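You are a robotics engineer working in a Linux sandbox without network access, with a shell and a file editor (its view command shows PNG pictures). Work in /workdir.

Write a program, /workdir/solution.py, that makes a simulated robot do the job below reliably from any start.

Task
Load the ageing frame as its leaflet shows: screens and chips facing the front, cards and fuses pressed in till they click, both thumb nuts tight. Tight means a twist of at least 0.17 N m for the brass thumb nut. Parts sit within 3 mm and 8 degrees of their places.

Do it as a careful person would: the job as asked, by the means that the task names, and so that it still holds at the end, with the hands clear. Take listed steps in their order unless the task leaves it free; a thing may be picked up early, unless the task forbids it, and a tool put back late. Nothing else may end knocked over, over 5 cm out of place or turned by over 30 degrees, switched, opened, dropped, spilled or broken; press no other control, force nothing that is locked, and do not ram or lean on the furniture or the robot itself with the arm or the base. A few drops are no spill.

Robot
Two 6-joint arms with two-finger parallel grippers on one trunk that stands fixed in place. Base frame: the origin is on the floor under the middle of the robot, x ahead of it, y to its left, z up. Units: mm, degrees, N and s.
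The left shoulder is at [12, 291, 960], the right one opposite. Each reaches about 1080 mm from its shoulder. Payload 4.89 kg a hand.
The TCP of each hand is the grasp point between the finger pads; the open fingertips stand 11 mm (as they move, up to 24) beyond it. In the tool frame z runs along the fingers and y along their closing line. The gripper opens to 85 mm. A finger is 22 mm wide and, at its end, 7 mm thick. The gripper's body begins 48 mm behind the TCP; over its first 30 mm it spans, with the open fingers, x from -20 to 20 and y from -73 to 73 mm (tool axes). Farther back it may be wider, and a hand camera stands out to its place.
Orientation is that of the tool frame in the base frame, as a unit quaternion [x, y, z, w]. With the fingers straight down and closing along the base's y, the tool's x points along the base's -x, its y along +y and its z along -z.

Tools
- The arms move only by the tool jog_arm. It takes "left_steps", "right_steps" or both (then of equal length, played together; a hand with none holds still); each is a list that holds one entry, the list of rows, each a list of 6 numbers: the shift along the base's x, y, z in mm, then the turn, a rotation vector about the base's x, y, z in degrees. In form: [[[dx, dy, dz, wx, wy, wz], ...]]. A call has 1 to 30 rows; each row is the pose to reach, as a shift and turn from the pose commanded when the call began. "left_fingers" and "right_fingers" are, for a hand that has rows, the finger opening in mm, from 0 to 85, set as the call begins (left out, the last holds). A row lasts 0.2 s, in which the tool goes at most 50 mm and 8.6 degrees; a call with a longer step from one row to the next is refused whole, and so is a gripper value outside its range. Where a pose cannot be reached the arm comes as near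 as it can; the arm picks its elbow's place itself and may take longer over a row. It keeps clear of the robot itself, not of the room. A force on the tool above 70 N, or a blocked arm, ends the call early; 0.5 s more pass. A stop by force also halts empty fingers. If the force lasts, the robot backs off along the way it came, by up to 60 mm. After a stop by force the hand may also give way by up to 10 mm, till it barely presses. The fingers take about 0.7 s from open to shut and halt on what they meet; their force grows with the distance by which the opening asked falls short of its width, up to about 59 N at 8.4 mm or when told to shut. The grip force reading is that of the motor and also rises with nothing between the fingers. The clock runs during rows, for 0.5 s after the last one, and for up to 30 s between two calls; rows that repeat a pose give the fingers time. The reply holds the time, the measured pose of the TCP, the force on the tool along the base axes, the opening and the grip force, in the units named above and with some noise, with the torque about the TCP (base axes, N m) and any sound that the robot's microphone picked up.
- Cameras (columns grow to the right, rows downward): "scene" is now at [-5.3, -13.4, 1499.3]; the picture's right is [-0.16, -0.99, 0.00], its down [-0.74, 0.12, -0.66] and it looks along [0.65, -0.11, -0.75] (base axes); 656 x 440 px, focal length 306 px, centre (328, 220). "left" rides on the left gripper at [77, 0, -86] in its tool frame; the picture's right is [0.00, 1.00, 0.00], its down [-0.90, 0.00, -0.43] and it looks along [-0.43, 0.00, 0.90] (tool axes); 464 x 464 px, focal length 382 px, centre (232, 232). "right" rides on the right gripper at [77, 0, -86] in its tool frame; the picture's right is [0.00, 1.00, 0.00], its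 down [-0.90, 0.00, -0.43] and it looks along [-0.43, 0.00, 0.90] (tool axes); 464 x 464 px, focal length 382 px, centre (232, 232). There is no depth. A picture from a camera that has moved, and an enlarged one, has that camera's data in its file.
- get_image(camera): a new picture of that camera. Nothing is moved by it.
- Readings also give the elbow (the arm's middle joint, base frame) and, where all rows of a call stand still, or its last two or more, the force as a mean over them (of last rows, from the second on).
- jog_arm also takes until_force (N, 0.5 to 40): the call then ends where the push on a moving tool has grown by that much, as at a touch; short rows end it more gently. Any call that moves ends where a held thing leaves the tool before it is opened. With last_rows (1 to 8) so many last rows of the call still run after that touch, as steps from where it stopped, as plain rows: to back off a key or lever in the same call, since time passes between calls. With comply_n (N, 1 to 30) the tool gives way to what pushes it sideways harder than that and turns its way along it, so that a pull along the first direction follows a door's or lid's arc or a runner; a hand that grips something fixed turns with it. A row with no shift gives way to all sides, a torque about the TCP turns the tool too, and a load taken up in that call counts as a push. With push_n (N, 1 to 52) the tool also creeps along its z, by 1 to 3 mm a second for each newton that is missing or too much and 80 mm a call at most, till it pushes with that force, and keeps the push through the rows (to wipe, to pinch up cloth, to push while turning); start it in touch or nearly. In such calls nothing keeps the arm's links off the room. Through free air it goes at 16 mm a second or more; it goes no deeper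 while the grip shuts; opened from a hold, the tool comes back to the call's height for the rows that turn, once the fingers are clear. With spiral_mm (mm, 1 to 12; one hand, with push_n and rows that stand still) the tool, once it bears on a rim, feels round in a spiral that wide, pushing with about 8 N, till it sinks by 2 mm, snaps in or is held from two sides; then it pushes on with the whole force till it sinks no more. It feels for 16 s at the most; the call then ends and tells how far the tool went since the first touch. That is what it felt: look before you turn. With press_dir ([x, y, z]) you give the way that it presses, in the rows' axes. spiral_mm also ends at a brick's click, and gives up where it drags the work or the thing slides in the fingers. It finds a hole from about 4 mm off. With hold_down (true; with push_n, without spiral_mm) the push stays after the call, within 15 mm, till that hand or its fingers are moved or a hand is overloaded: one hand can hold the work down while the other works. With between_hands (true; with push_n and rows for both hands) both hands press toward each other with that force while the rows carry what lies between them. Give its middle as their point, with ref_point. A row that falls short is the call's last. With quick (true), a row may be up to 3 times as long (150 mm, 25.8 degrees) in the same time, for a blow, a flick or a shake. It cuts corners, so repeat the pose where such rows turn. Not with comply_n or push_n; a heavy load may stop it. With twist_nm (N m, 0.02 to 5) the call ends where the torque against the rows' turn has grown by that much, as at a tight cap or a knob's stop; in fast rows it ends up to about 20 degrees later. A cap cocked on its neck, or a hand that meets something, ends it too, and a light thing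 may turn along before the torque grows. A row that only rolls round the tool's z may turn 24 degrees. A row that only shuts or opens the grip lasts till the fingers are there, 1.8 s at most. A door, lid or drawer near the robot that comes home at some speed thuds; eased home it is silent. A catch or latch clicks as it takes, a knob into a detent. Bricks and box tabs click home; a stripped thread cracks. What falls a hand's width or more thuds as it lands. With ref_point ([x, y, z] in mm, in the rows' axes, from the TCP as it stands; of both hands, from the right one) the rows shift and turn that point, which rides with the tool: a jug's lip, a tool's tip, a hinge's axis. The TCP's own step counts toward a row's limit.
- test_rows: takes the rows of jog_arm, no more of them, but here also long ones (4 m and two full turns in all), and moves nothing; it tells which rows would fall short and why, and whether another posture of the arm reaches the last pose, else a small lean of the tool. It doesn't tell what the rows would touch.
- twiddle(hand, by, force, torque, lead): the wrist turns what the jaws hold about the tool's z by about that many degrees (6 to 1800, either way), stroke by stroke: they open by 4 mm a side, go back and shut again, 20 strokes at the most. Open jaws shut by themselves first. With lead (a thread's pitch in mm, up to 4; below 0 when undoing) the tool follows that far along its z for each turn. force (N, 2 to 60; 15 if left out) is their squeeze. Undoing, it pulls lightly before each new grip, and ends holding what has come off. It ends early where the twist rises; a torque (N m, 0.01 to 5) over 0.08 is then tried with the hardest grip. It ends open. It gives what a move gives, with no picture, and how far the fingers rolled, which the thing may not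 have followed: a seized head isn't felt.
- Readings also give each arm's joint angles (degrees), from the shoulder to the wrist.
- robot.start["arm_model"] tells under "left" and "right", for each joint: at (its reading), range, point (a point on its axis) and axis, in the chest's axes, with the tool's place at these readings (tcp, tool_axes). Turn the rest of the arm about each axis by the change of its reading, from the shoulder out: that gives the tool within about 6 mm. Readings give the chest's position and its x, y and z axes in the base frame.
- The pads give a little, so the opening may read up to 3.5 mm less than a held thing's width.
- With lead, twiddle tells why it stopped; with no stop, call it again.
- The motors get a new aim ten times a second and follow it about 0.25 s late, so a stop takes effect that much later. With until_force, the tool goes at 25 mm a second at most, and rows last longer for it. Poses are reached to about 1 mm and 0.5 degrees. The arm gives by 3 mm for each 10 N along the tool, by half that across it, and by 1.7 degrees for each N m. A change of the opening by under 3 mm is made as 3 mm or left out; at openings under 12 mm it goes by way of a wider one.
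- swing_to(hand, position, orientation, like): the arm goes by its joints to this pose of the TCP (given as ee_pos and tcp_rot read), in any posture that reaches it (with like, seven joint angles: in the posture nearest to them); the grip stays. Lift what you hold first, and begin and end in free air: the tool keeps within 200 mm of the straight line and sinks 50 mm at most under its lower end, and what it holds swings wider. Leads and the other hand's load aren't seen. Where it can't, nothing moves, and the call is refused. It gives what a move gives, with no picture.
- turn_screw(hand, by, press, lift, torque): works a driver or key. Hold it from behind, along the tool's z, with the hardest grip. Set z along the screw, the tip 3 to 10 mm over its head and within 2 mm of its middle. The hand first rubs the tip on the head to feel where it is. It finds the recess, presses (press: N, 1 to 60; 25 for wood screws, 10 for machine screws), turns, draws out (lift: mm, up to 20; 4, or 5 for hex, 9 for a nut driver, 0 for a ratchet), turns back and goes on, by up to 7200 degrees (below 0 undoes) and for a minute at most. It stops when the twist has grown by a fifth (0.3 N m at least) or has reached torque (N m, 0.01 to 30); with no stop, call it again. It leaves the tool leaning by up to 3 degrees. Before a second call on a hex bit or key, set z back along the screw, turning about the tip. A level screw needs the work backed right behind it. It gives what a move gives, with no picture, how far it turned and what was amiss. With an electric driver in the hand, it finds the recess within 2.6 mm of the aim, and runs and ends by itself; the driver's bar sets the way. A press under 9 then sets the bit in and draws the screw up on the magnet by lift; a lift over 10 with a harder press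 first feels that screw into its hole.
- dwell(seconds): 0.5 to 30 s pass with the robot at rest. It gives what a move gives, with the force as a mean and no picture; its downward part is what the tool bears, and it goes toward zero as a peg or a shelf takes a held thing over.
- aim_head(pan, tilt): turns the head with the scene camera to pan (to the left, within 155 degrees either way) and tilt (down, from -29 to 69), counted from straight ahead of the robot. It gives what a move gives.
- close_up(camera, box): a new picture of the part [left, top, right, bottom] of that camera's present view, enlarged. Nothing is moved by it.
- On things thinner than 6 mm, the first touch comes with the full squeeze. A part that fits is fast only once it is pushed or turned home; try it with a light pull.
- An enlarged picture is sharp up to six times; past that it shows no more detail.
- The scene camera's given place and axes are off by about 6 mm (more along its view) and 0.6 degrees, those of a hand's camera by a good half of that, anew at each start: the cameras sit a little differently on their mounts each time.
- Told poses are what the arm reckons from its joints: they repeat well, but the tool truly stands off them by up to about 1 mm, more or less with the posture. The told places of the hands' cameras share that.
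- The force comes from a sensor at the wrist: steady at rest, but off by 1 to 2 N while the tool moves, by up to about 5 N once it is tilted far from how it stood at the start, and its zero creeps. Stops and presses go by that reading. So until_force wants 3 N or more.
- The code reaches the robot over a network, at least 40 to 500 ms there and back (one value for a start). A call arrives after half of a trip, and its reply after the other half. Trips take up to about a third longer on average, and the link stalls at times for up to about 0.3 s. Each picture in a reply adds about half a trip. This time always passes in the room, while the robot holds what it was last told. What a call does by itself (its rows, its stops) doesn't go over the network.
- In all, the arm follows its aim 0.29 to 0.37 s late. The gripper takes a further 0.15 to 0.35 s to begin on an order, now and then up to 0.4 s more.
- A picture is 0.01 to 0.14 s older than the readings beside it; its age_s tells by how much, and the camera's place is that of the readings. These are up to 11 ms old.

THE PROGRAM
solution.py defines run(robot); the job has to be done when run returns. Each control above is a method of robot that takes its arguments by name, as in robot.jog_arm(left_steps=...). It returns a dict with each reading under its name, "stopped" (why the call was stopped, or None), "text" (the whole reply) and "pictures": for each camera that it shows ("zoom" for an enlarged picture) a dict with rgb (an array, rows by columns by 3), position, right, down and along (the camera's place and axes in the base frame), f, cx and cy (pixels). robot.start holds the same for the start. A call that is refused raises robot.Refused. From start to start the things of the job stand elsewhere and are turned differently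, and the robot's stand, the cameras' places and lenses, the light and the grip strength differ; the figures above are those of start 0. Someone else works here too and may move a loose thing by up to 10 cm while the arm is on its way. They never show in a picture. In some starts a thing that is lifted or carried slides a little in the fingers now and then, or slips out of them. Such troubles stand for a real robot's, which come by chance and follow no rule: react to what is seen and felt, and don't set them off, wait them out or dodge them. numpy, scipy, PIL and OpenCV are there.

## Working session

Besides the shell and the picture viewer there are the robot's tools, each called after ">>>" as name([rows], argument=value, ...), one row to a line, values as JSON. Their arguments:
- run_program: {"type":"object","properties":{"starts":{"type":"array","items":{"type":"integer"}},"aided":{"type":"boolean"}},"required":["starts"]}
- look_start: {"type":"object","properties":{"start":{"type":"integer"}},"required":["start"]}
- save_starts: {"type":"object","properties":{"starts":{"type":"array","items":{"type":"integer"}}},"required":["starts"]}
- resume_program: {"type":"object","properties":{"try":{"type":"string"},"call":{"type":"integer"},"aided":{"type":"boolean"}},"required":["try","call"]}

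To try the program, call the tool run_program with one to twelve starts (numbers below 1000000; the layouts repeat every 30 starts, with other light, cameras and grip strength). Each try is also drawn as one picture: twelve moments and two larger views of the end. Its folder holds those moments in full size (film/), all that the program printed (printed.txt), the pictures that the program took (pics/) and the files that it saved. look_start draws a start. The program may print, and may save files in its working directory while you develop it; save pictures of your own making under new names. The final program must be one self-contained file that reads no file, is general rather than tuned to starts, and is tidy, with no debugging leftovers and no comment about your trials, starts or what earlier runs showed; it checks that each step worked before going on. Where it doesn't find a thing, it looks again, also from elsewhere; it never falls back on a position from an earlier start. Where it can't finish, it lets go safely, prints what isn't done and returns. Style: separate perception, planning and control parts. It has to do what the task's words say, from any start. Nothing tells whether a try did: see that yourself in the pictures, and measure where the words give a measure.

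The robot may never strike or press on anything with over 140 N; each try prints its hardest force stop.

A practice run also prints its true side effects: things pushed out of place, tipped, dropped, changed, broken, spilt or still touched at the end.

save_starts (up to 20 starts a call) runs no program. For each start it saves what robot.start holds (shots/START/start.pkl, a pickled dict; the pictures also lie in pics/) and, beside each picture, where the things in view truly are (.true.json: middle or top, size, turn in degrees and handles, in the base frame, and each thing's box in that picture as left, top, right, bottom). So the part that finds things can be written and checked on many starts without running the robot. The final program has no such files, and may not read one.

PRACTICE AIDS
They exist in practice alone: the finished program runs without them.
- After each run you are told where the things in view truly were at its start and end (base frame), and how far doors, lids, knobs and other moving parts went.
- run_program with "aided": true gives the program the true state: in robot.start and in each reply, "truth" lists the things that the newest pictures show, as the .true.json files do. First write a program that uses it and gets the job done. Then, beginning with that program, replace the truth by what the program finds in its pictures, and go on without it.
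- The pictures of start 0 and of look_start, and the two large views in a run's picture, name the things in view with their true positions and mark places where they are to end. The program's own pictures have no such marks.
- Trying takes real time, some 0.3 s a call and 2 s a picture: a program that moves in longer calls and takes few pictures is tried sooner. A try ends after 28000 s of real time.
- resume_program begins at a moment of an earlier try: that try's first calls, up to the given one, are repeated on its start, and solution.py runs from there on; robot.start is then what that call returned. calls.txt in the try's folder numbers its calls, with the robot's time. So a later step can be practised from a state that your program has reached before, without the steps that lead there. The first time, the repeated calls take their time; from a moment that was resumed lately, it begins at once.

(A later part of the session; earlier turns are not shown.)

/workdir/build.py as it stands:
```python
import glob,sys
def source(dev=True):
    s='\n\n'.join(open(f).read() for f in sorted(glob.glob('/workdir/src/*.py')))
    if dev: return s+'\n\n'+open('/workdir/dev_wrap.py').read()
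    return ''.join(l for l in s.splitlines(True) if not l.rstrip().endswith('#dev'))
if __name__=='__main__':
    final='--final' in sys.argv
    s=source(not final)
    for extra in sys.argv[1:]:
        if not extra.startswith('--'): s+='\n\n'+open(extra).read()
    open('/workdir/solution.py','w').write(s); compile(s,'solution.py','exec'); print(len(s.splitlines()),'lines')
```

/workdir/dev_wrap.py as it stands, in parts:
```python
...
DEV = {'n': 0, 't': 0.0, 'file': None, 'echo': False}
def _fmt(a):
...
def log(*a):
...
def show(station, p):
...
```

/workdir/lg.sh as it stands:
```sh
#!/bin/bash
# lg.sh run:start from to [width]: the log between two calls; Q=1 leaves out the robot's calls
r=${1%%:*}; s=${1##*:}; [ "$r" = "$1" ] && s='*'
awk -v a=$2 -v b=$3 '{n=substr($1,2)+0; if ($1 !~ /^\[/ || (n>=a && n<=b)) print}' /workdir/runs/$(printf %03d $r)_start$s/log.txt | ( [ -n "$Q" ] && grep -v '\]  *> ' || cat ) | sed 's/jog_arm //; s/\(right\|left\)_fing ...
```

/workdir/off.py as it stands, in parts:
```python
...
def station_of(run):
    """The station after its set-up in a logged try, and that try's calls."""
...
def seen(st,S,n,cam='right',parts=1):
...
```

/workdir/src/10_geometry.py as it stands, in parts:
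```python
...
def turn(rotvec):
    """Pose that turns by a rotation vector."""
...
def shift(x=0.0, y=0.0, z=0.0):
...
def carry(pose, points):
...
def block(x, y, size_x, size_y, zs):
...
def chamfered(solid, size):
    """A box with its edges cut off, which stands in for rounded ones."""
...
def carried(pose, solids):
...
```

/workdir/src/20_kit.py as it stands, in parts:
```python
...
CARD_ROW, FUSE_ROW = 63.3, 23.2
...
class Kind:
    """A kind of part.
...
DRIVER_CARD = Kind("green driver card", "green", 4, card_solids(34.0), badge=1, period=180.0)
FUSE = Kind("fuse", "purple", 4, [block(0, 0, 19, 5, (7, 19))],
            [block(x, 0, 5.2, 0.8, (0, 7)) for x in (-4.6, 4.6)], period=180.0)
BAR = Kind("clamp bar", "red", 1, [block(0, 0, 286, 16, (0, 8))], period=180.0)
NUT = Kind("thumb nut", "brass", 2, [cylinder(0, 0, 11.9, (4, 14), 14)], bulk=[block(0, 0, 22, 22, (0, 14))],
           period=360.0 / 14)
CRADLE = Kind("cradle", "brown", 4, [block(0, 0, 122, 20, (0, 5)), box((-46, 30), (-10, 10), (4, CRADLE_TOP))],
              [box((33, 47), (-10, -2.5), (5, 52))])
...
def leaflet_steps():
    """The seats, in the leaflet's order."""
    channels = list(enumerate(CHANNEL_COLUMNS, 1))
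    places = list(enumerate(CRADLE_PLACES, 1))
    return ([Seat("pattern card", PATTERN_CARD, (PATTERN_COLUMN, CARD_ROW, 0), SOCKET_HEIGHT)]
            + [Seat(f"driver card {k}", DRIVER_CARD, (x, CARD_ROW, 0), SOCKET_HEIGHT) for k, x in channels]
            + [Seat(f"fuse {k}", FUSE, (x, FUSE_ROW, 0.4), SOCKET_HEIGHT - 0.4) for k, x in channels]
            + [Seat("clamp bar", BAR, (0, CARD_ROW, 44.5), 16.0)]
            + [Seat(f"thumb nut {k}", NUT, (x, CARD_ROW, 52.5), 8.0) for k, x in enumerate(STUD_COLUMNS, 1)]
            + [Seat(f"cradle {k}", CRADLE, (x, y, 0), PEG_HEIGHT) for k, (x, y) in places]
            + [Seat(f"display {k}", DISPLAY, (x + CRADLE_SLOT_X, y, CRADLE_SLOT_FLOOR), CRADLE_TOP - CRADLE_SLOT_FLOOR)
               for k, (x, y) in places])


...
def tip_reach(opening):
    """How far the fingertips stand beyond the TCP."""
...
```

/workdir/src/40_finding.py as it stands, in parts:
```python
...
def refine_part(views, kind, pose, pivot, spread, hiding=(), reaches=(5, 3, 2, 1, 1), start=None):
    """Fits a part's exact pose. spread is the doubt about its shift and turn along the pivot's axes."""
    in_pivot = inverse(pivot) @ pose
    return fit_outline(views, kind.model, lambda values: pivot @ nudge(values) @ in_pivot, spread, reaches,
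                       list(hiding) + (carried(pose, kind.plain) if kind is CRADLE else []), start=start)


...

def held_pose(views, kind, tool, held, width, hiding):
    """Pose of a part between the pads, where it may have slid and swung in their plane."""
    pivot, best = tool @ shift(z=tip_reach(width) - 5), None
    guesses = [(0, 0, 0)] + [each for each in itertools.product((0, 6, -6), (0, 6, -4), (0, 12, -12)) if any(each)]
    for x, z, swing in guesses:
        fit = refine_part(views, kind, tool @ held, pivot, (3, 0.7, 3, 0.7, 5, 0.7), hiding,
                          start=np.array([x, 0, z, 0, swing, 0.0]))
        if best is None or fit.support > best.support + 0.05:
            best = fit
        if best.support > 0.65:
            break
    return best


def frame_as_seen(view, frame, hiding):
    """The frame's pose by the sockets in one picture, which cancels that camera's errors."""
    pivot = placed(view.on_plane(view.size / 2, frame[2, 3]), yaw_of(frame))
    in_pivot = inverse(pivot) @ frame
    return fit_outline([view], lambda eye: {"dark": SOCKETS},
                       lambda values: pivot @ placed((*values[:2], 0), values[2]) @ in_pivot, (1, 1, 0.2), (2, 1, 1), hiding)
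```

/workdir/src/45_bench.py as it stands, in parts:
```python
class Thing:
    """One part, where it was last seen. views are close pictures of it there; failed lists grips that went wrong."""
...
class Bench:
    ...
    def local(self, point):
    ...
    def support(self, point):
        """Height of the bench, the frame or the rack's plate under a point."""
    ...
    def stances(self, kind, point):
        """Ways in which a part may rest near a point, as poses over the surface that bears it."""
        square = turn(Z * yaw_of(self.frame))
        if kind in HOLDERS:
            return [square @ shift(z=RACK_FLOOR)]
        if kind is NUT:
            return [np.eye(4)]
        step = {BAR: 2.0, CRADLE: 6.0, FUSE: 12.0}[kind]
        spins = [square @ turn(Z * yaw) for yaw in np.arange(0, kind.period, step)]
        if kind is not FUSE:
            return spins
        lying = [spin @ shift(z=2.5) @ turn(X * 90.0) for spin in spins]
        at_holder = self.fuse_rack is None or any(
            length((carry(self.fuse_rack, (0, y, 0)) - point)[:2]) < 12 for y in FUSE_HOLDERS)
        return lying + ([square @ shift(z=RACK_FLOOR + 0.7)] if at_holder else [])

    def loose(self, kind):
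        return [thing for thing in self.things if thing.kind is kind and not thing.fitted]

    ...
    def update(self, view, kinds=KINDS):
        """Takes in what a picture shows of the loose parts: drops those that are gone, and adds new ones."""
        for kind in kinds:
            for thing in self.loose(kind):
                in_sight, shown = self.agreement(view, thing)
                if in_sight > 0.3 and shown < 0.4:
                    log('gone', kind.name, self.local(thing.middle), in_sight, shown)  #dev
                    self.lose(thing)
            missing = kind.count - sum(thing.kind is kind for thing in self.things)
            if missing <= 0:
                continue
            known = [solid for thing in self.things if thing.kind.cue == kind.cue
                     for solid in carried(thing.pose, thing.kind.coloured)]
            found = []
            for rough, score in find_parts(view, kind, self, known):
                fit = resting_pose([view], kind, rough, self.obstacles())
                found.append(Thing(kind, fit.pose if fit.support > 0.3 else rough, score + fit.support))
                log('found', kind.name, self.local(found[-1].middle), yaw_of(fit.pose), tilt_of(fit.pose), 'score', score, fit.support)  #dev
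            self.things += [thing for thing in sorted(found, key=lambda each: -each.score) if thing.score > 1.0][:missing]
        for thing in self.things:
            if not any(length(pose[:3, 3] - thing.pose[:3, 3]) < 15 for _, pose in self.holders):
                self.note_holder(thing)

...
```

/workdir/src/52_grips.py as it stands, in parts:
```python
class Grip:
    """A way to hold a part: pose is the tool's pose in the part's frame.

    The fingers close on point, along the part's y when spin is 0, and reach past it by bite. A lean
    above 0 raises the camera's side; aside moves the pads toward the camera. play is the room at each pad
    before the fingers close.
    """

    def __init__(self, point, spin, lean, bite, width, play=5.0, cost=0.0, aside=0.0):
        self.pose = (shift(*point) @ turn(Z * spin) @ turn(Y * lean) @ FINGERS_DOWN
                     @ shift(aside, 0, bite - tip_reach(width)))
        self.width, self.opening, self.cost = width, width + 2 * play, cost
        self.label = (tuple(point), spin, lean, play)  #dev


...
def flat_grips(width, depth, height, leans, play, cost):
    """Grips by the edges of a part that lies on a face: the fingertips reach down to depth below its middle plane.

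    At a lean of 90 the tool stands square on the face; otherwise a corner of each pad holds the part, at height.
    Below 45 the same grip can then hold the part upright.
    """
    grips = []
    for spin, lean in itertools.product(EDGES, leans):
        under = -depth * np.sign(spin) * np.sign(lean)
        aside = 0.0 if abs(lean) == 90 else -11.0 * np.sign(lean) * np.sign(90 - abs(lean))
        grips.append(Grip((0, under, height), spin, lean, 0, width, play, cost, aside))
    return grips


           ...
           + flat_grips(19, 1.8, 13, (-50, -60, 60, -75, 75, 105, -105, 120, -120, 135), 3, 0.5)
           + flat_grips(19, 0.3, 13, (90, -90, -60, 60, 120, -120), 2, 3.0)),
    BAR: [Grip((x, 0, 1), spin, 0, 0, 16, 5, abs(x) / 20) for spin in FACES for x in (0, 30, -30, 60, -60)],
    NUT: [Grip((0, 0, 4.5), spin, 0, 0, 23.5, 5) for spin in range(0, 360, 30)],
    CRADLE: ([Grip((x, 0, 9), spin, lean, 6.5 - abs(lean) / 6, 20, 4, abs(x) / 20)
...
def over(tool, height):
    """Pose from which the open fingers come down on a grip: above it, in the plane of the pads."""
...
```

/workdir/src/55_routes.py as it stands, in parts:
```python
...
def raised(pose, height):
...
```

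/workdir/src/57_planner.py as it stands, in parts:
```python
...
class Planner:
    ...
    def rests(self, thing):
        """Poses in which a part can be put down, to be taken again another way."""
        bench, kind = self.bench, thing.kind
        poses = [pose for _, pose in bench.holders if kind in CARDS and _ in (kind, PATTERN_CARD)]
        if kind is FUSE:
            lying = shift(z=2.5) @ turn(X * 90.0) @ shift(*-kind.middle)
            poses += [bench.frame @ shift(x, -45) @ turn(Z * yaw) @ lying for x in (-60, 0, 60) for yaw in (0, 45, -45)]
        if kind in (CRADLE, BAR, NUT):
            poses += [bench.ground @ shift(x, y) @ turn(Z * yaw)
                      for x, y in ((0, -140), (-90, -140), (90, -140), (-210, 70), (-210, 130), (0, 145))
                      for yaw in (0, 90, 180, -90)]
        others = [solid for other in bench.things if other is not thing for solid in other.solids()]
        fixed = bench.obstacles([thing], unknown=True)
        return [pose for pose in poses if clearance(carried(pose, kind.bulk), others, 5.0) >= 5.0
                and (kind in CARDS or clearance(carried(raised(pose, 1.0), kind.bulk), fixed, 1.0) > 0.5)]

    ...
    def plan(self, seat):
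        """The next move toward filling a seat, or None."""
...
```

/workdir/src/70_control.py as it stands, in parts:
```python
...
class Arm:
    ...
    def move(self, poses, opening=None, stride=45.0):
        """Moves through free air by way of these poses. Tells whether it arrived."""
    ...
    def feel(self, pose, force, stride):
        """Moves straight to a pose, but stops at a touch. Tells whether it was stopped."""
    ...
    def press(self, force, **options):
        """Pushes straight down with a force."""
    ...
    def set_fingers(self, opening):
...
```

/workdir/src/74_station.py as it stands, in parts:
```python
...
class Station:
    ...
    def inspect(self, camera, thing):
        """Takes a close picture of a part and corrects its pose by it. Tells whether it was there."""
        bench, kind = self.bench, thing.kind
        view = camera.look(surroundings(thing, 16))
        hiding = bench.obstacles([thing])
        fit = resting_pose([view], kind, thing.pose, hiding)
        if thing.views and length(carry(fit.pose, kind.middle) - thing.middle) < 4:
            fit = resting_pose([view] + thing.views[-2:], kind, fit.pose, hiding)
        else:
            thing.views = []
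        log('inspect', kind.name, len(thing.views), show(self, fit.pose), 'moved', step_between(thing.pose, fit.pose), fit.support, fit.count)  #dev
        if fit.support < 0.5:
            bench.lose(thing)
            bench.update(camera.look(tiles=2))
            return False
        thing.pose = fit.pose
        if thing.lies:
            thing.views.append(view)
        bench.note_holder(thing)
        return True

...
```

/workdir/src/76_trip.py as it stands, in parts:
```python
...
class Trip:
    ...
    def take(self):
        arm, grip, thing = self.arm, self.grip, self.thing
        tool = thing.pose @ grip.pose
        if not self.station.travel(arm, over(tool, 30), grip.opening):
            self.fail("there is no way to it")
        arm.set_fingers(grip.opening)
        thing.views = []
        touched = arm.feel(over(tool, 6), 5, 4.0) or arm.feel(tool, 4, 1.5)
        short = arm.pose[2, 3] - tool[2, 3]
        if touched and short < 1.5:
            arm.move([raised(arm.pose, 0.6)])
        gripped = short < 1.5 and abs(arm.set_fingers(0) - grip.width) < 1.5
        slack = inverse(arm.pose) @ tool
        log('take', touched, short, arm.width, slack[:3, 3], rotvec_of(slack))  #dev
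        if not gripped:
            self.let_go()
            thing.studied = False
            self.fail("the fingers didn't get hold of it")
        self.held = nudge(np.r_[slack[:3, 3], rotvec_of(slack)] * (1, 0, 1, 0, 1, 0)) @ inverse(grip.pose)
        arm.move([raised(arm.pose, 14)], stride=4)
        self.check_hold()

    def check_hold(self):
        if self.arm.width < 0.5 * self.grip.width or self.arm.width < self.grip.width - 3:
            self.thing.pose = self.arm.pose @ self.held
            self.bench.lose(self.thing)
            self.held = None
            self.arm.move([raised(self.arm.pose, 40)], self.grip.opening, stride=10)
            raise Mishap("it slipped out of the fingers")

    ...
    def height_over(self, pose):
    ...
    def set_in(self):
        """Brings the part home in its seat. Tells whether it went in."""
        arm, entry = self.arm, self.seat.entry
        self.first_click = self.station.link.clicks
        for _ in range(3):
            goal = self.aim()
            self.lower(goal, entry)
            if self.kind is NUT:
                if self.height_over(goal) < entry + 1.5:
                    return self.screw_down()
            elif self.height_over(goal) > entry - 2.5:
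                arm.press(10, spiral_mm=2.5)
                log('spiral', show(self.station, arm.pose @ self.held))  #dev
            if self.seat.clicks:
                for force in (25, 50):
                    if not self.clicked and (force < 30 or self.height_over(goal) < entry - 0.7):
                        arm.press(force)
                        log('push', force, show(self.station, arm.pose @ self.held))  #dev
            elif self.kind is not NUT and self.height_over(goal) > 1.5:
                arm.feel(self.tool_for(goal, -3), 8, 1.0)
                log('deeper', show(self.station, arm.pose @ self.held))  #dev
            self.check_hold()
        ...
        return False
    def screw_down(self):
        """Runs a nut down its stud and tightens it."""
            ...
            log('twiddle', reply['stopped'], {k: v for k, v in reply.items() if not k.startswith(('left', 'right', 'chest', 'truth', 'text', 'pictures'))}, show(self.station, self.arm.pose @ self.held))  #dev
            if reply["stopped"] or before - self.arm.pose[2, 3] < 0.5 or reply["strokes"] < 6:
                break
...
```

View /workdir/tmp/a.png

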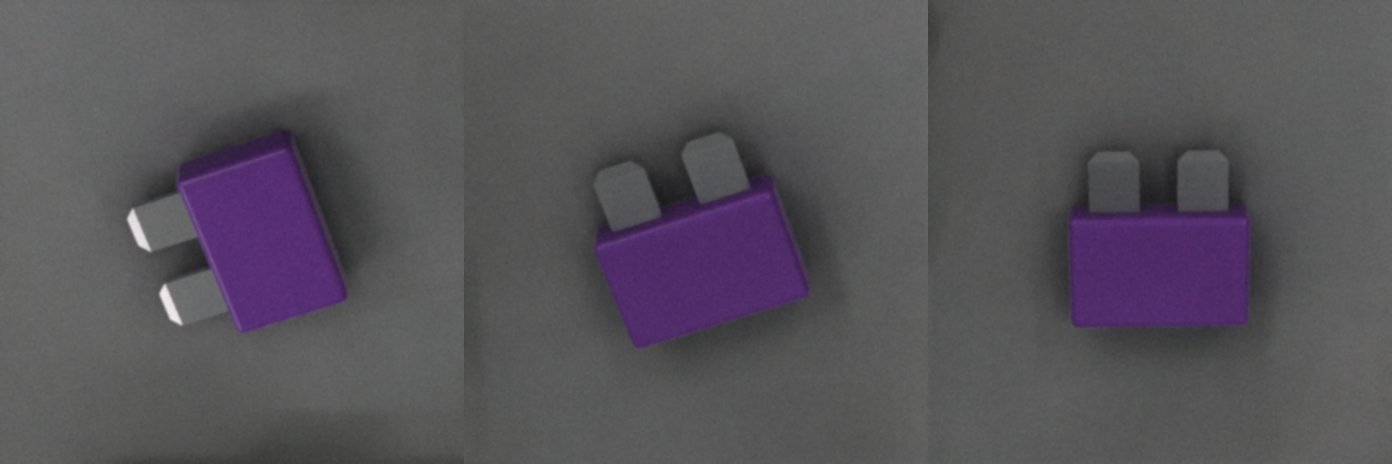

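```bash
cd /workdir; python3 - <<'EOF'
import re
def sub(p,a,b,n=1):
    s=open(p).read(); assert a in s,(p,a); open(p,'w').write(s.replace(a,b) if n==0 else s.replace(a,b,n))
sub('src/20_kit.py','''FUSE = Kind("fuse", "purple", 4, [block(0, 0, 19, 5, (7, 19))],
            [block(x, 0, 5.2, 0.8, (0, 7)) for x in (-4.6, 4.6)], period=180.0)''','''FUSE_BODY = block(0, 0, 19, 5.2, (6.9, 19.1))
FUSE_BLADES = [block(x, 0, 5.2, 0.8, (0, 6.9)) for x in (-4.6, 4.6)]
FUSE = Kind("fuse", "purple", 4, [chamfered(FUSE_BODY, 0.45)], FUSE_BLADES, bulk=[FUSE_BODY] + FUSE_BLADES,
            period=180.0)''')
sub('src/40_finding.py','''(carried(pose, kind.plain) if kind is CRADLE else [])''','''(carried(pose, kind.plain) if kind in (CRADLE, FUSE) else [])''')
s=open('src/40_finding.py').read()
a=s.index('def held_pose'); b=s.index('def frame_as_seen')
s=s[:a]+'''def held_pose(views, kind, tool, held, width, hiding):
    """Pose of a part between the pads: about where it was taken, unless it shows to have slid in their plane."""
    pivot, pose = tool @ shift(z=tip_reach(width) - 5), tool @ held
    best = refine_part(views, kind, pose, pivot, (0.3, 0.3, 0.3, 0.4, 0.6, 0.4), hiding, (1.5, 1, 1))
    log('  as taken', best.values, best.support, best.count)  #dev
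    for x, z, swing in itertools.product((0, 6, -6), (0, 6, -4), (0, 12, -12)):
        fit = refine_part(views, kind, pose, pivot, (3, 0.7, 3, 0.7, 5, 0.7), hiding,
                          start=np.array([x, 0, z, 0, swing, 0.0]))
        if fit.support > best.support + 0.1:
            best = fit
        if best.support > 0.65:
            break
    return best


'''+s[b:]
open('src/40_finding.py','w').write(s)
sub('src/45_bench.py','''    def loose(self, kind):''','''    def settled(self, kind, pose):
        """A lying part's pose, laid flat on what bears it if it is that near to it."""
        middle, normal = carry(pose, kind.middle), pose[:3, 1] * np.sign(pose[2, 1])
        height = self.support(middle) + np.ptp(kind.bulk[0][:, 1]) / 2
        if kind is not FUSE or normal[2] < np.cos(np.radians(8)) or abs(middle[2] - height) > 1.5:
            return pose
        return shift(*middle[:2], height) @ turn(np.degrees(np.cross(normal, Z))) @ shift(*-middle) @ pose

    def loose(self, kind):''')
sub('src/45_bench.py','''found.append(Thing(kind, fit.pose if fit.support > 0.3 else rough, score + fit.support))''','''found.append(Thing(kind, self.settled(kind, fit.pose) if fit.support > 0.3 else rough, score + fit.support))''')
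sub('src/45_bench.py','shift(z=2.5) @ turn(X * 90.0) for spin','shift(z=2.6) @ turn(X * 90.0) for spin')
sub('src/57_planner.py','shift(z=2.5) @ turn(X * 90.0)','shift(z=2.6) @ turn(X * 90.0)')
sub('src/74_station.py','''        thing.pose = fit.pose
        if thing.lies:''','''        thing.pose = bench.settled(kind, fit.pose)
        if thing.lies:''')
sub('src/52_grips.py','''play=5.0, cost=0.0, aside=0.0):''','''play=5.0, cost=0.0, aside=0.0, by_touch=False):''')
sub('src/52_grips.py','''        self.width, self.opening, self.cost = width, width + 2 * play, cost
''','''        self.width, self.opening, self.cost, self.by_touch = width, width + 2 * play, cost, by_touch
''')
sub('src/52_grips.py','''    before the fingers close.
''','''    before the fingers close. With by_touch, the fingertips feel for the surface that the part lies on.
''')
sub('src/52_grips.py','width, play, cost, aside))','width, play, cost, aside, True))')
sub('src/52_grips.py','''
           + flat_grips(19, 0.3, 13, (90, -90, -60, 60, 120, -120), 2, 3.0)),''','''
           + flat_grips(19, 0.8, 13, (90, -90, -60, 60, 120, -120), 2, 5.0)),''')
sub('src/52_grips.py','NUT: [Grip((0, 0, 4.5), spin, 0, 0, 23.5, 5)','NUT: [Grip((0, 0, 4.5), spin, 0, 0, 23, 5)')
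sub('src/76_trip.py','''arm.feel(tool, 4, 1.5)
        short = arm.pose[2, 3] - tool[2, 3]
        if touched and short < 1.5:
            arm.move([raised(arm.pose, 0.6)])
        gripped = short < 1.5 and abs(arm.set_fingers(0) - grip.width) < 1.5
''','''arm.feel(over(tool, -2.5 * grip.by_touch), 4, 1.0)
        short = arm.pose[2, 3] - tool[2, 3]
        gripped = short < 1.5 and abs(arm.set_fingers(0) - grip.width) < 2.0
''')
sub('src/76_trip.py','''        self.thing.pose = self.arm.pose @ self.held
        self.thing.studied''','''        self.thing.pose = self.bench.settled(self.kind, self.arm.pose @ self.held)
        self.thing.studied''')
sub('src/76_trip.py','''            if self.kind is NUT:
                if self.height_over(goal) < entry + 1.5:
                    return self.screw_down()
            elif self.height_over(goal) > entry - 2.5:
                arm.press(10, spiral_mm=2.5)
                log('spiral', show(self.station, arm.pose @ self.held))  #dev
''','''            if self.height_over(goal) > entry - 2.0:
                arm.press(10, spiral_mm=2.5)
                log('spiral', show(self.station, arm.pose @ self.held))  #dev
            if self.kind is NUT and self.height_over(goal) < entry - 2.0:
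                return self.screw_down()
''')
sub('src/20_kit.py','(x, CARD_ROW, 52.5), 8.0)','(x, CARD_ROW, 52.5), 10.5)')
sub('src/76_trip.py','''            if reply["stopped"] or before - self.arm.pose[2, 3] < 0.5 or reply["strokes"] < 6:''','''            if reply["stopped"] or before - self.arm.pose[2, 3] < 0.5:''')
EOF
cat >> off.py <<'EOF'
def dry(st,verbose=True):
    """Plans the whole job on the bench as known, as if every move worked."""
    import time,copy
    out=[]
    for seat in leaflet_steps():
        for _ in range(5):
            t=time.time(); m=st.planner.plan(seat); t=time.time()-t
            if m is None: print('  NONE',seat.name,[st.bench.local(x.middle).round() for x in st.bench.loose(seat.kind)]); break
            if verbose or not m.seat or m.cost>6: print(' ',seat.name,'seat' if m.seat else ('rest',show(st,m.target).round()),m.arm.side,_fmt(m.grip.label),round(m.cost,1),'from',st.bench.local(m.thing.middle).round(),f'{t:.1f}s')
            m.thing.pose=m.target
            if m.seat: m.thing.fitted=True; break
EOF
cat > tmp/t4.py <<'EOF'
exec(open('/workdir/off.py').read())
st,S=station_of('14:0'); DEV['echo']=False
dry(st)
EOF
python3 tmp/t4.py; Q=1 ./lg.sh 14:9 224 241 150;  Q=1 ./lg.sh 14:9 276 430 150 | grep "in hand\|contact\|spiral\|deeper\|seated\|inspect\|take" | cut -c1-130 | tail -32
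```

```text
  pattern card seat right ((0, 0, 39), 0, 0, 4.50) 0.4 from [210.  84.  15.] 0.0s
  driver card 1 seat right ((0, 0, 39), 0, 0, 4.50) 0.3 from [211. 118.  15.] 0.1s
  driver card 2 seat right ((0, 0, 39), 0, 0, 4.50) 0.3 from [211. 152.  15.] 0.0s
  driver card 3 seat right ((0, 0, 39), 0, 0, 4.50) 0.4 from [211.  50.  15.] 0.0s
  driver card 4 seat right ((0, 0, 39), 0, 0, 4.50) 0.4 from [211.  16.  15.] 0.0s
  fuse 1 seat right ((0, 0, 14), 0, 0, 4) 0.2 from [200. -37. -10.] 0.2s
  fuse 2 seat right ((0, -1.80, 14.50), -90, -35, 3) 9.6 from [ 263. -130.  -25.] 0.2s
  fuse 3 ('rest', array([ 51., -36.,   3.,  85.,  35.,  35.])) right ((0, -1.80, 13), -90, -90, 3) 15.9 from [ 153. -138.  -25.] 4.0s
  fuse 3 seat right ((0, -1.80, 14.50), -90, -35, 3) 9.5 from [ 60. -45.   3.] 0.2s
  fuse 4 ('rest', array([-69., -36.,   3.,  85.,  35.,  35.])) right ((0, -1.80, 13), 90, 120, 3) 21.5 from [190. -91. -21.] 1.6s
  fuse 4 seat right ((0, -1.80, 14.50), -90, -35, 3) 9.5 from [-60. -45.   3.] 0.1s
  clamp bar seat right ((0, 0, 1), 0, 0, 5) 2.2 from [-10. 127. -24.] 0.0s
  thumb nut 1 seat right ((0, 0, 4.50), 0, 0, 5) 0.1 from [  48. -155.  -19.] 0.2s
  thumb nut 2 seat right ((0, 0, 4.50), 0, 0, 5) 0.0 from [ 104. -135.  -19.] 0.1s
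  cradle 1 seat right ((0, 0, 9), 0, 0, 4) 0.3 from [-271.  252.  -21.] 0.1s
  cradle 2 seat right ((0, 0, 9), 0, 0, 4) 0.3 from [-229.  170.  -21.] 0.0s
  cradle 3 seat right ((0, 0, 9), 0, 0, 4) 0.3 from [-257.   86.  -21.] 0.0s
  cradle 4 seat right ((0, 0, 9), 180, 0, 4) 0.4 from [ -77. -159.  -21.] 0.0s
  display 1 seat right ((2, 0, 38), 0, 0, 5.50) 0.4 from [-266. -139.   30.] 0.1s
  display 2 seat right ((2, 0, 38), 0, 0, 5.50) 0.4 from [-265. -105.   30.] 0.0s
  display 3 seat right ((2, 0, 38), 0, 0, 5.50) 0.5 from [-265.  -71.   30.] 0.0s
  display 4 seat right ((2, 0, 38), 0, 0, 5.50) 0.5 from [-265.  -38.   30.] 0.0s
[226 453s] in hand [-0.09 -0.46 -0.63 -0.03 -1.91 0. ] 0.90 154
[228 458s] above [-132.58 63.71 63.55 -0.02 0.16 45.27]
[229 460s] contact [-132.44 63.85 62.65 -0.02 0.16 45.27]
[232 461s] in hand [ 0.37 0.44 0.1 -0.03 -0.2 0. ] 0.96 138
[234 466s] above [-133.43 62.23 63.47 0.07 -0.03 44.8 ]
[235 468s] contact [-133.36 62.16 63.47 0.07 -0.03 44.8 ]
[238 470s] in hand [ 0.22 -0.05 -0.04 -0. -0.22 0. ] 0.99 139
[240 474s] above [-133.23 63.7 62.8 0.32 -0.3 45.26]
[241 477s] contact [-132.79 63.38 59.41 0.34 -0.04 44.91]
[310 920s] contact [-67.63 -21. -0.27 -0.02 -0.17 0.23]
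[314 926s] seated [-67.31 -20.73 -1.12 0.29 -0.58 0.35] 1 (([-68.11 -21.02 25.23], (768, 820), -45, 0))
[316 933s] inspect cradle 0 [-259.74 129.74 -28.03 -0.03 -0. -179.78] moved [ 0.62 1.52 -0.02 -0. 0. -0.11] 0.96 171
[321 944s] take False -0.34 20 [ 0.15 -0.15 -0.14] [-0.27 0.22 0.44]
[325 953s] in hand [-0.2 -0.12 -1.12 -0.07 -0.1 -0.09] 0.95 139
[328 961s] contact [ 67.68 -68.88 0.88 -0.1 -0.07 0.13]
[332 967s] seated [ 68.41 -68.6 -1.06 0.22 -0.57 0.08] 1 (([ 68.2 -68.84 25.23], (768, 820), -45, 0))
[334 971s] inspect cradle 0 [-208.44 15.81 -28. 0.02 -0.02 18.03] moved [ 0.16 0.69 0. -0.01 -0.02 -0.13] 0.99 161
[339 981s] take False 0.43 20 [0.02 0.24 0.43] [ 0.15 0.17 -0.04]
[343 986s] in hand [ 0.43 -0.02 0.24 -0.04 0.38 -0.03] 0.99 141
[346 995s] contact [-67.91 -68.75 -0.25 0.07 0.19 0.32]
[350 1001s] seated [-67.33 -68.76 -0.98 0.14 -0.63 0.3 ] 0.99 (([-68.27 -69.1 25.23], (768, 820), -45, 0))
[352 1004s] inspect display 0 [-239.74 -137.46 -23.96 0.39 -0.08 0.3 ] moved [-1.47 -0.17 -0.03 -1.08 0.95 0.18] 0.90 147
[357 1014s] take False -0.21 1.90 [ 0.1 0.52 -0.11] [ 0.14 -0.3 -0.16]
[361 1020s] in hand [ 1.05 0.12 -0.32 0.15 -0.52 -0.02] 0.87 60
[364 1029s] contact [ 60.03 -20.34 6.87 0.01 -0.01 -0.19]
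[368 1035s] seated [ 61.33 -19.92 5.46 0.06 -0.49 0.21] 0.92 ()
[370 1039s] inspect display 0 [-239.96 -103.51 -23.95 0.45 -0.1 0.28] moved [-2.12 -0.07 -0.06 -1.41 1.29 0.11] 0.90 148
[375 1050s] take False -0.43 1.90 [ 0.03 0.61 -0.42] [ 0.04 0.19 -0.24]
[379 1055s] in hand [-0.22 -0.03 0.14 0.11 0.18 -0.03] 0.89 63
[382 1064s] contact [-75.81 -21.22 6.11 -0.08 0.01 0.18]
[386 1070s] seated [-75.3 -20.35 4.76 0.32 -0.59 0.4 ] 0.90 ()
[388 1073s] inspect display 0 [-239.68 -69.34 -23.94 0.51 -0.11 0.28] moved [-2.2 -0.22 -0.09 -1.79 1.64 0.21] 0.96 147
[393 1083s] take False -0.43 1.90 [ 0.02 0.5 -0.33] [ 0.04 -0.59 -0.14]
[397 1088s] in hand [ 0.99 0.2 -0.91 0.07 -0.32 0.07] 0.93 58
[400 1097s] contact [ 60.11 -69.22 7.48 0. 0.11 -0.28]
[404 1103s] seated [ 61.65 -68.25 5.01 0.25 -0.5 0.58] 0.90 ()
[406 1106s] inspect display 0 [-239.78 -35.51 -23.94 0.55 -0.12 0.32] moved [-2.6 -0.34 -0.13 -2.1 1.96 0.2 ] 0.98 148
[411 1117s] take False -0.24 1.90 [-0.2 0.49 -0.33] [-0.06 0.17 0.09]
[415 1121s] in hand [ 0.46 0.1 -0.57 0. 0.01 -0.01] 0.92 62
[418 1130s] contact [-76.29 -69.02 6.62 -0.13 -0.12 0.05]
[422 1137s] seated [-74.92 -67.99 5.19 0.19 -0.55 0.24] 0.88 ()
```

```bash
cd /workdir; python3 build.py; ls -l --time-style=full-iso runs/014_start*/{solution.py,log.txt} | cut -c30-
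```

```text
1818 lines
8 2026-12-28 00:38:37.511413613 +0000 runs/014_start0/log.txt
3 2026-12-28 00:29:57.770945931 +0000 runs/014_start0/solution.py
6 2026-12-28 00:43:33.311900093 +0000 runs/014_start9/log.txt
3 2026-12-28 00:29:57.994352010 +0000 runs/014_start9/solution.py
```

>>> run_program(starts=[0,4,21], aided=true)

```text
start 0: the program ran to its end; ended at 660 s after 319 calls; force stops 5, the hardest at 77 N; side effects: none; picture: runs/015_start0/film.png
truly, at the start (base frame, mm): brown module cradle middle [517.0, -243.0, 766.0], turned 160.0 degrees; burn-in display middle [423.0, -120.0, 774.0], turned -45.0 degrees; brown module cradle middle [563.0, 57.0, 766.0], turned -47.0 degrees; burn-in display middle [447.0, -96.0, 774.0], turned -45.0 degrees; brown module cradle middle [671.0, 185.0, 766.0], turned 90.0 degrees; burn-in display middle [471.0, -72.0, 774.0], turned -45.0 degrees; brown module cradle middle [643.0, 98.0, 766.0], turned -47.0 degrees; burn-in display middle [495.0, -48.0, 774.0], turned -45.0 degrees; red clamp bar middle [767.0, -87.0, 744.0], turned -46.0 degrees; purple blade fuse middle [693.0, -394.0, 743.0], turned 154.0 degrees; green driver card middle [848.0, -323.0, 766.0], turned -45.0 degrees; purple blade fuse middle [779.0, -467.0, 743.0], turned -172.0 degrees; green driver card middle [872.0, -299.0, 766.0], turned -45.0 degrees; purple blade fuse middle [757.0, -383.0, 747.0], turned -42.0 degrees; green driver card middle [920.0, -251.0, 766.0], turned -45.0 degrees; purple blade fuse middle [800.0, -353.0, 755.0], turned -45.0 degrees
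truly, at the end (base frame, mm): brown module cradle middle [517.0, -243.0, 766.0], turned 160.0 degrees; burn-in display middle [423.0, -120.0, 774.0], turned -45.0 degrees; brown module cradle middle [563.0, 57.0, 766.0], turned -47.0 degrees; burn-in display middle [447.0, -96.0, 774.0], turned -45.0 degrees; brown module cradle middle [671.0, 185.0, 766.0], turned 90.0 degrees; burn-in display middle [471.0, -72.0, 774.0], turned -45.0 degrees; brown module cradle middle [643.0, 98.0, 766.0], turned -47.0 degrees; burn-in display middle [495.0, -48.0, 774.0], turned -45.0 degrees; red clamp bar middle [767.0, -87.0, 744.0], turned -46.0 degrees; green driver card middle [800.0, -212.0, 790.0], turned -45.0 degrees; green driver card middle [769.0, -180.0, 790.0], turned -45.0 degrees; purple blade fuse middle [740.0, -209.0, 779.0], turned 135.0 degrees; green driver card middle [706.0, -118.0, 790.0], turned -45.0 degrees; green driver card middle [736.0, -150.0, 790.0], turned -45.0 degrees; blue pattern card middle [667.0, -79.0, 790.0], turned -45.0 degrees; brass thumb nut middle [607.0, -329.0, 747.0], turned -52.0 degrees
fuse 1: it didn't go in
fuse 1: the grip doesn't suit
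fuse 1: it doesn't sit right
fuse 1: it isn't there any more
Stopped: no part for fuse 4 was found within reach
Not done: fuse 4, clamp bar, thumb nut 1, thumb nut 2, cradle 1, cradle 2, cradle 3, cradle 4, display 1, display 2, display 3, display 4

start 4: the program ran to its end; ended at 1010 s after 958 calls; force stops 1, the hardest at 70 N; side effects: none; picture: runs/015_start4/film.png
truly, at the start (base frame, mm): brown module cradle middle [370.0, 8.0, 766.0], turned -133.0 degrees; burn-in display middle [352.0, -120.0, 774.0], turned -45.0 degrees; brown module cradle middle [509.0, 42.0, 766.0], turned -29.0 degrees; burn-in display middle [376.0, -96.0, 774.0], turned -45.0 degrees; brown module cradle middle [632.0, -46.0, 766.0], turned -47.0 degrees; burn-in display middle [400.0, -72.0, 774.0], turned -45.0 degrees; brown module cradle middle [562.0, 156.0, 766.0], turned -2.0 degrees; burn-in display middle [424.0, -48.0, 774.0], turned -45.0 degrees; red clamp bar middle [739.0, -75.0, 744.0], turned -45.0 degrees; purple blade fuse middle [634.0, -437.0, 744.0], turned 125.0 degrees; green driver card middle [777.0, -323.0, 766.0], turned -45.0 degrees; purple blade fuse middle [681.0, -401.0, 755.0], turned -45.0 degrees; green driver card middle [801.0, -299.0, 766.0], turned -45.0 degrees; purple blade fuse middle [705.0, -377.0, 755.0], turned -45.0 degrees; green driver card middle [849.0, -251.0, 766.0], turned -45.0 degrees; purple blade fuse middle [729.0, -353.0, 755.0], turned -45.0 degrees
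truly, at the end (base frame, mm): brown module cradle middle [370.0, 8.0, 766.0], turned -133.0 degrees; burn-in display middle [352.0, -120.0, 774.0], turned -45.0 degrees; brown module cradle middle [509.0, 42.0, 766.0], turned -29.0 degrees; burn-in display middle [376.0, -96.0, 774.0], turned -45.0 degrees; brown module cradle middle [632.0, -46.0, 766.0], turned -47.0 degrees; burn-in display middle [400.0, -72.0, 774.0], turned -45.0 degrees; brown module cradle middle [562.0, 156.0, 766.0], turned -2.0 degrees; burn-in display middle [424.0, -48.0, 774.0], turned -45.0 degrees; red clamp bar middle [739.0, -75.0, 744.0], turned -45.0 degrees; purple blade fuse middle [608.0, -147.0, 779.0], turned -45.0 degrees; green driver card middle [636.0, -118.0, 790.0], turned -45.0 degrees; purple blade fuse middle [681.0, -401.0, 755.0], turned -45.0 degrees; green driver card middle [698.0, -180.0, 790.0], turned -45.0 degrees; purple blade fuse middle [705.0, -377.0, 755.0], turned -45.0 degrees; green driver card middle [729.0, -211.0, 790.0], turned -45.0 degrees; purple blade fuse middle [729.0, -353.0, 755.0], turned -45.0 degrees
fuse 1: it doesn't sit right
Stopped: no part for fuse 2 was found within reach
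Not done: fuse 2, fuse 3, fuse 4, clamp bar, thumb nut 1, thumb nut 2, cradle 1, cradle 2, cradle 3, cradle 4, display 1, display 2, display 3, display 4

start 21: the program ran to its end; ended at 663 s after 668 calls; force stops 0; side effects: none; picture: runs/015_start21/film.png
truly, at the start (base frame, mm): brown module cradle middle [638.0, 51.0, 766.0], turned -47.0 degrees; burn-in display middle [529.0, -85.0, 774.0], turned -45.0 degrees; brown module cradle middle [679.0, 82.0, 766.0], turned -46.0 degrees; burn-in display middle [553.0, -61.0, 774.0], turned -45.0 degrees; brown module cradle middle [720.0, 107.0, 766.0], turned -42.0 degrees; burn-in display middle [577.0, -37.0, 774.0], turned -45.0 degrees; brown module cradle middle [742.0, 146.0, 766.0], turned -47.0 degrees; burn-in display middle [601.0, -13.0, 774.0], turned -45.0 degrees; red clamp bar middle [896.0, -61.0, 744.0], turned -48.0 degrees; purple blade fuse middle [834.0, -390.0, 755.0], turned -45.0 degrees; green driver card middle [954.0, -288.0, 766.0], turned -45.0 degrees; purple blade fuse middle [858.0, -366.0, 755.0], turned -45.0 degrees; green driver card middle [978.0, -264.0, 766.0], turned -45.0 degrees; purple blade fuse middle [882.0, -342.0, 755.0], turned -45.0 degrees; green driver card middle [1026.0, -216.0, 766.0], turned -45.0 degrees; purple blade fuse middle [906.0, -318.0, 755.0], turned -45.0 degrees
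truly, at the end (base frame, mm): brown module cradle middle [638.0, 51.0, 766.0], turned -47.0 degrees; burn-in display middle [529.0, -85.0, 774.0], turned -45.0 degrees; brown module cradle middle [679.0, 82.0, 766.0], turned -46.0 degrees; burn-in display middle [553.0, -61.0, 774.0], turned -45.0 degrees; brown module cradle middle [720.0, 107.0, 766.0], turned -42.0 degrees; burn-in display middle [577.0, -37.0, 774.0], turned -45.0 degrees; brown module cradle middle [742.0, 146.0, 766.0], turned -47.0 degrees; burn-in display middle [601.0, -13.0, 774.0], turned -45.0 degrees; red clamp bar middle [896.0, -61.0, 744.0], turned -48.0 degrees; green driver card middle [812.0, -83.0, 790.0], turned -45.0 degrees; purple blade fuse middle [858.0, -366.0, 755.0], turned -45.0 degrees; green driver card middle [844.0, -114.0, 790.0], turned -45.0 degrees; purple blade fuse middle [882.0, -342.0, 755.0], turned -45.0 degrees; green driver card middle [875.0, -145.0, 790.0], turned -45.0 degrees; purple blade fuse middle [906.0, -318.0, 755.0], turned -45.0 degrees; green driver card middle [946.0, -296.0, 750.0], turned -47.0 degrees
driver card 4: it isn't there any more
driver card 4: it isn't there any more
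driver card 4: it isn't there any more
driver card 4: it isn't there any more
driver card 4: it isn't there any more
driver card 4: it isn't there any more
driver card 4: it isn't there any more
driver card 4: it isn't there any more
driver card 4: it isn't there any more
driver card 4: it isn't there any more
driver card 4: it isn't there any more
driver card 4: it isn't there any more
driver card 4: it isn't there any more
Stopped: driver card 4 couldn't be fitted
Not done: driver card 4, fuse 1, fuse 2, fuse 3, fuse 4, clamp bar, thumb nut 1, thumb nut 2, cradle 1, cradle 2, cradle 3, cradle 4, display 1, display 2, display 3, display 4
```

```bash
cd /workdir; Q=1 ./lg.sh 15:0 112 320 170 | grep -v "facing\|frame as\|as taken\|search" | head -90
```

```text
[113 193s] seated [99.71 63.19 0.13 0.02 0.5 0.09] 0.99 (([101.37 63.19 22.64], (768, 812), -45, 0))
[113 193s] MOVE fuse 1 seat right ((0, 0, 14), 0, 0, 4) 0.24 from [199.89 -36.96 -23.3 0. 0. 0.47]
[115 195s] inspect fuse 0 [200.47 -36.51 -23.31 -0. -0. -0.21] moved [ 0.72 -0.09 -0. -0. 0. -0.68] 1 145
[120 204s] take False 0.05 5.20 [0.09 0.23 0.05] [ 0.38 -0.28 -0.05]
[124 209s] in hand [ 0.07 0. 0.04 -0. 0.01 0. ] 0.94 18
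[126 213s] above [-31.31 23.59 9.25 -0.13 0.05 0.25]
[127 214s] contact [-30.67 22.67 7.05 -0.13 0.05 0.25]
[128 221s] spiral [-29.83 22.77 5.55 -0.93 -0.41 0.11]
[129 223s] push 25 [-29.77 22.79 5.45 -0.89 -0.52 0.11]
[130 225s] push 50 [-30.12 23. 5.16 -0.91 -0.77 0.11]
[133 226s] in hand [-0.02 -0. -0.03 0. -0.01 -0. ] 1 18
[135 231s] above [-30.21 22.92 5.18 0.17 -0.09 -0.11]
[136 232s] contact [-30.17 22.89 5.18 0. -0.28 -0.11]
[137 250s] spiral [-31.48 22.69 5.45 1.73 3.04 0.46]
[138 251s] push 25 [-31.1 22.82 4.64 1.66 2.89 -0.77]
[139 253s] push 50 [-31.12 22.87 4.64 1.75 2.67 -0.77]
[142 255s] in hand [-0.04 0. -0.04 0. -0.02 -0. ] 1 18
[144 259s] above [-31.1 22.84 4.52 -0.09 -0.09 -0.11]
[145 261s] contact [-31.11 22.81 4.52 0.23 0.04 -0. ]
[146 262s] push 25 [-31.13 22.9 4.42 0.02 -0.04 -0. ]
[147 264s] push 50 [-31.01 22.9 4.32 0.13 -0.62 -0. ]
[151 267s] in hand [0. 0. 0. 0. 0. 0.] 0 18
[155 290s] above [107.17 -10.48 -4.8 0.99 5.7 0.16]
[156 292s] contact [107.46 -10.21 -5.31 0.97 5.44 0.16]
[158 295s] MISHAP fuse 1 it didn't go in
[158 295s] MOVE fuse 1 seat right ((0, 0, 14), 180, 20, 4) 4.50 from [107.46 -10.21 -5.31 0.97 5.44 0.16]
[160 301s] inspect fuse 0 [112.07 -9.48 -5.31 0.97 5.44 0.26] moved [ 3.77 -2.75 -0. 0. -0. 0.1 ] 0.63 133
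[160 301s] MISHAP fuse 1 the grip doesn't suit
[160 301s] MOVE fuse 1 seat right ((0, 0, 14), 90, 28, 3) 6.78 from [112.07 -9.48 -5.31 0.97 5.44 0.26]
[162 306s] inspect fuse 0 [112.33 -10.54 -5.32 0.93 5.44 0.55] moved [-0.56 -0.93 -0. -0.02 0.02 0.29] 0.63 131
[167 315s] take False 0.58 19.20 [-0.38 -0.18 0.33] [-0.26 0.3 -0.02]
[171 319s] in hand [-0.48 0.12 -0.89 0.08 6.67 -0.11] 0.67 111
[173 323s] above [-31.32 23.02 9.37 -0.11 0.18 0.48]
[174 326s] contact [-31.43 23.17 2.89 -0.21 0.13 -0.03]
[175 327s] push 25 [-31.93 23.25 2.25 -0.67 -0.33 -0.11]
[176 329s] push 50 [-32.08 24.1 1.25 -0.67 -0.33 -0.11]
[180 335s] seated [-30.82 23.9 0.34 -0.32 0.17 0.45] 0.66 (([-30.84 25.65 17.64], (776, 795), 45, 90))
[185 346s] pressed home False -10.76
[186 348s] MISHAP fuse 1 it doesn't sit right
[186 348s] MOVE fuse 1 seat right ((0, 0, 14), 180, 0, 4) 2.49 from [-30.82 23.9 0.34 -0.32 0.17 0.45]
[188 352s] inspect fuse 0 [-30.82 23.9 0.34 -0.32 0.17 0.45] moved [-0. -0. 0. 0. 0. -0.] 0 145
[192 352s] found fuse [-25.65 41.94 2.6 ] 38.89 90.06 score 0.90 1
[192 352s] MISHAP fuse 1 it isn't there any more
[194 360s] inspect fuse 0 [ 273.89 -137.3 -25.38 47.43 -95.6 -95.07] moved [ 1.39 0.31 0.02 -0.18 0.35 1.26] 1 145
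[197 365s] inspect fuse 1 [ 274.37 -137.21 -25.92 47.52 -95.85 -94.72] moved [ 0.4 -0.27 -0.52 -0.5 0.42 0.09] 1 259
[198 365s] rack [200.27 -86.94 -28. ] [1.09 0.35 0.01] 0.91
[198 365s] MOVE fuse 1 seat right ((0, -1.80, 14.50), -90, -35, 3) 9.56 from [ 274.37 -137.21 -25.4 47.78 -95.35 -95.35]
[200 370s] inspect fuse 2 [ 274.46 -137.93 -24.8 45.11 -93.72 -93.92] moved [-0.45 -0.57 0.6 1.08 2.91 0.92] 0.72 423
[205 380s] take True -0.43 18.70 [0.75 0.21 0.67] [-0.15 -0.19 -0.23]
[209 387s] in hand [ 0.15 0. 0.09 -0.03 0.11 0.03] 1 90
[211 390s] above [-32.01 23.66 9.74 -0.14 -0.27 179.87]
[212 392s] contact [ -32.27 23.11 7.2 -0.18 -0.77 -179.89]
[213 410s] spiral [-32.1 20.77 5.54 0.51 -0.73 178.97]
[214 411s] push 25 [-31.75 21.12 4.06 -0.11 -2.49 178.75]
[215 413s] push 50 [-31.45 21.53 1.91 -0.66 -4.71 178.78]
[219 418s] seated [ -31.74 22.92 2.41 0.08 -0.23 -179.93] 0.94 (([-30.84 22.82 11.64], (770, 789), 135, 1), ([-28.73 43.33 3.64], (768, 773), -141, 90))
[221 430s] inspect fuse 0 [ 156.75 -150.03 -25.21 18.55 -118.15 -115.05] moved [-0.3 0.5 0.19 -0.73 1.6 -2.76] 1 147
[224 434s] inspect fuse 1 [ 156.72 -149.95 -24.6 19.32 -119.67 -113.69] moved [ 0.04 0.08 0.8 -2.13 2. 0.2 ] 1 275
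[225 434s] rack [199.45 -87.47 -28. ] [-0.82 -0.52 -0.09] 0.58
[225 434s] MOVE fuse 2 (rest, [ 50.81 -35.81 2.6 84.92 35.18 35.18]) right ((0, -1.80, 13), -90, -90, 3) 15.89 from [ 156.72 -149.97 -25.4 19.76 -116.88 -116.87]
[227 446s] inspect fuse 2 [ 156.81 -149.92 -25.04 19.22 -117.88 -115.01] moved [ 0.1 -0.03 0.36 -0.73 1.37 0.24] 1 394
[232 456s] take True -0.26 18.70 [-0.04 0.09 0.14] [ 0.1 0.06 -0.13]
[236 464s] in hand [ 0.01 0. 0. 0. -0.01 -0. ] 0.98 54
[238 467s] above [ 50.21 -36.22 12.97 84.73 35.33 35.16]
[239 470s] contact [ 50.94 -36. 2.63 84.75 34.99 35.64]
[241 474s] MOVE fuse 2 seat right ((0, -1.80, 14.50), -90, -35, 3) 9.47 from [ 50.94 -36. 2.6 84.88 35.32 35.32]
[243 477s] inspect fuse 0 [ 50.66 -34.21 2.67 85.1 35.5 35.14] moved [ 1.07 1.46 0.07 0.28 0.13 -0.03] 1 135
[248 487s] take True 0.27 18.70 [-0.14 -0.08 0.44] [-0.15 0.09 0.07]
[252 494s] in hand [-0.13 0. -0.15 0. -0.16 -0. ] 1 93
[254 498s] above [ 11.81 22.55 9.45 -0.21 -0.13 -179.81]
[255 500s] contact [ 12.31 23.02 6.63 0.3 -0.22 179.72]
[256 518s] spiral [ 12.24 20.49 4.37 -0.17 -3.28 179.71]
[257 519s] push 25 [ 12.24 20.71 3.68 -0.02 -5.67 179. ]
[258 521s] push 50 [ 12.63 20.82 2.42 -0.38 -7.72 178.76]
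[262 526s] seated [ 12.21 23.79 4.42 0.71 -0.19 -179.97] 1 (([13.7 23.55 14.64], (772, 791), 135, 1))
[266 535s] pressed home True 1.24
[269 546s] inspect fuse 0 [190.15 -78.45 -21.31 90.42 4.23 2.36] moved [ 16.51 19.76 0.09 0.92 -1.72 174.71] 1 143
[272 550s] inspect fuse 1 [190.23 -78.41 -21.07 91.91 4.61 1.9 ] moved [ 0.08 -0.02 0.33 2.61 -0.08 -0.07] 1 253
[273 550s] rack [199.85 -87.41 -28. ] [0.41 0.05 0.02] 0.76
[273 550s] MOVE fuse 3 (rest, [ 50.81 -35.81 2.6 84.92 35.18 35.18]) right ((0, -1.80, 13), -90, -60, 3) 21.47 from [190.22 -78.4 -21.4 89.96 3.24 3.24]
[275 564s] inspect fuse 2 [190.37 -78.13 -21.86 89.9 4.28 1.79] moved [ 0.29 0.08 -0.46 1.04 1.2 -0.26] 0.92 438
[280 574s] take True -0.04 18.70 [0.31 0.41 0.47] [-0.23 -0.04 -0.07]
[284 579s] in hand [-0.33 -0. -0.24 -0.01 -0.3 0.01] 1 82
[286 582s] above [ 50.41 -36.58 14.34 85.17 35.01 35.08]
[287 586s] contact [ 51.33 -35.95 2.74 85.17 35.01 35.08]
[289 590s] MOVE fuse 3 seat right ((0, -1.80, 14.50), -90, -35, 3) 9.48 from [ 51.33 -35.95 2.6 84.97 35.03 35.03]
[291 592s] inspect fuse 0 [ 50.93 -34.97 2.67 85.04 35.57 35.28] moved [0.4 0.98 0.07 0.24 0.1 0.49] 1 135
[296 602s] take True 0.37 18.70 [-0.35 0.24 0.31] [ 0.15 -0.09 -0.01]
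[300 609s] in hand [-0.12 0. -0.14 0. -0.16 -0. ] 1 92
[302 612s] above [ 56.53 23.07 9.04 -0.57 0.24 179.99]
```

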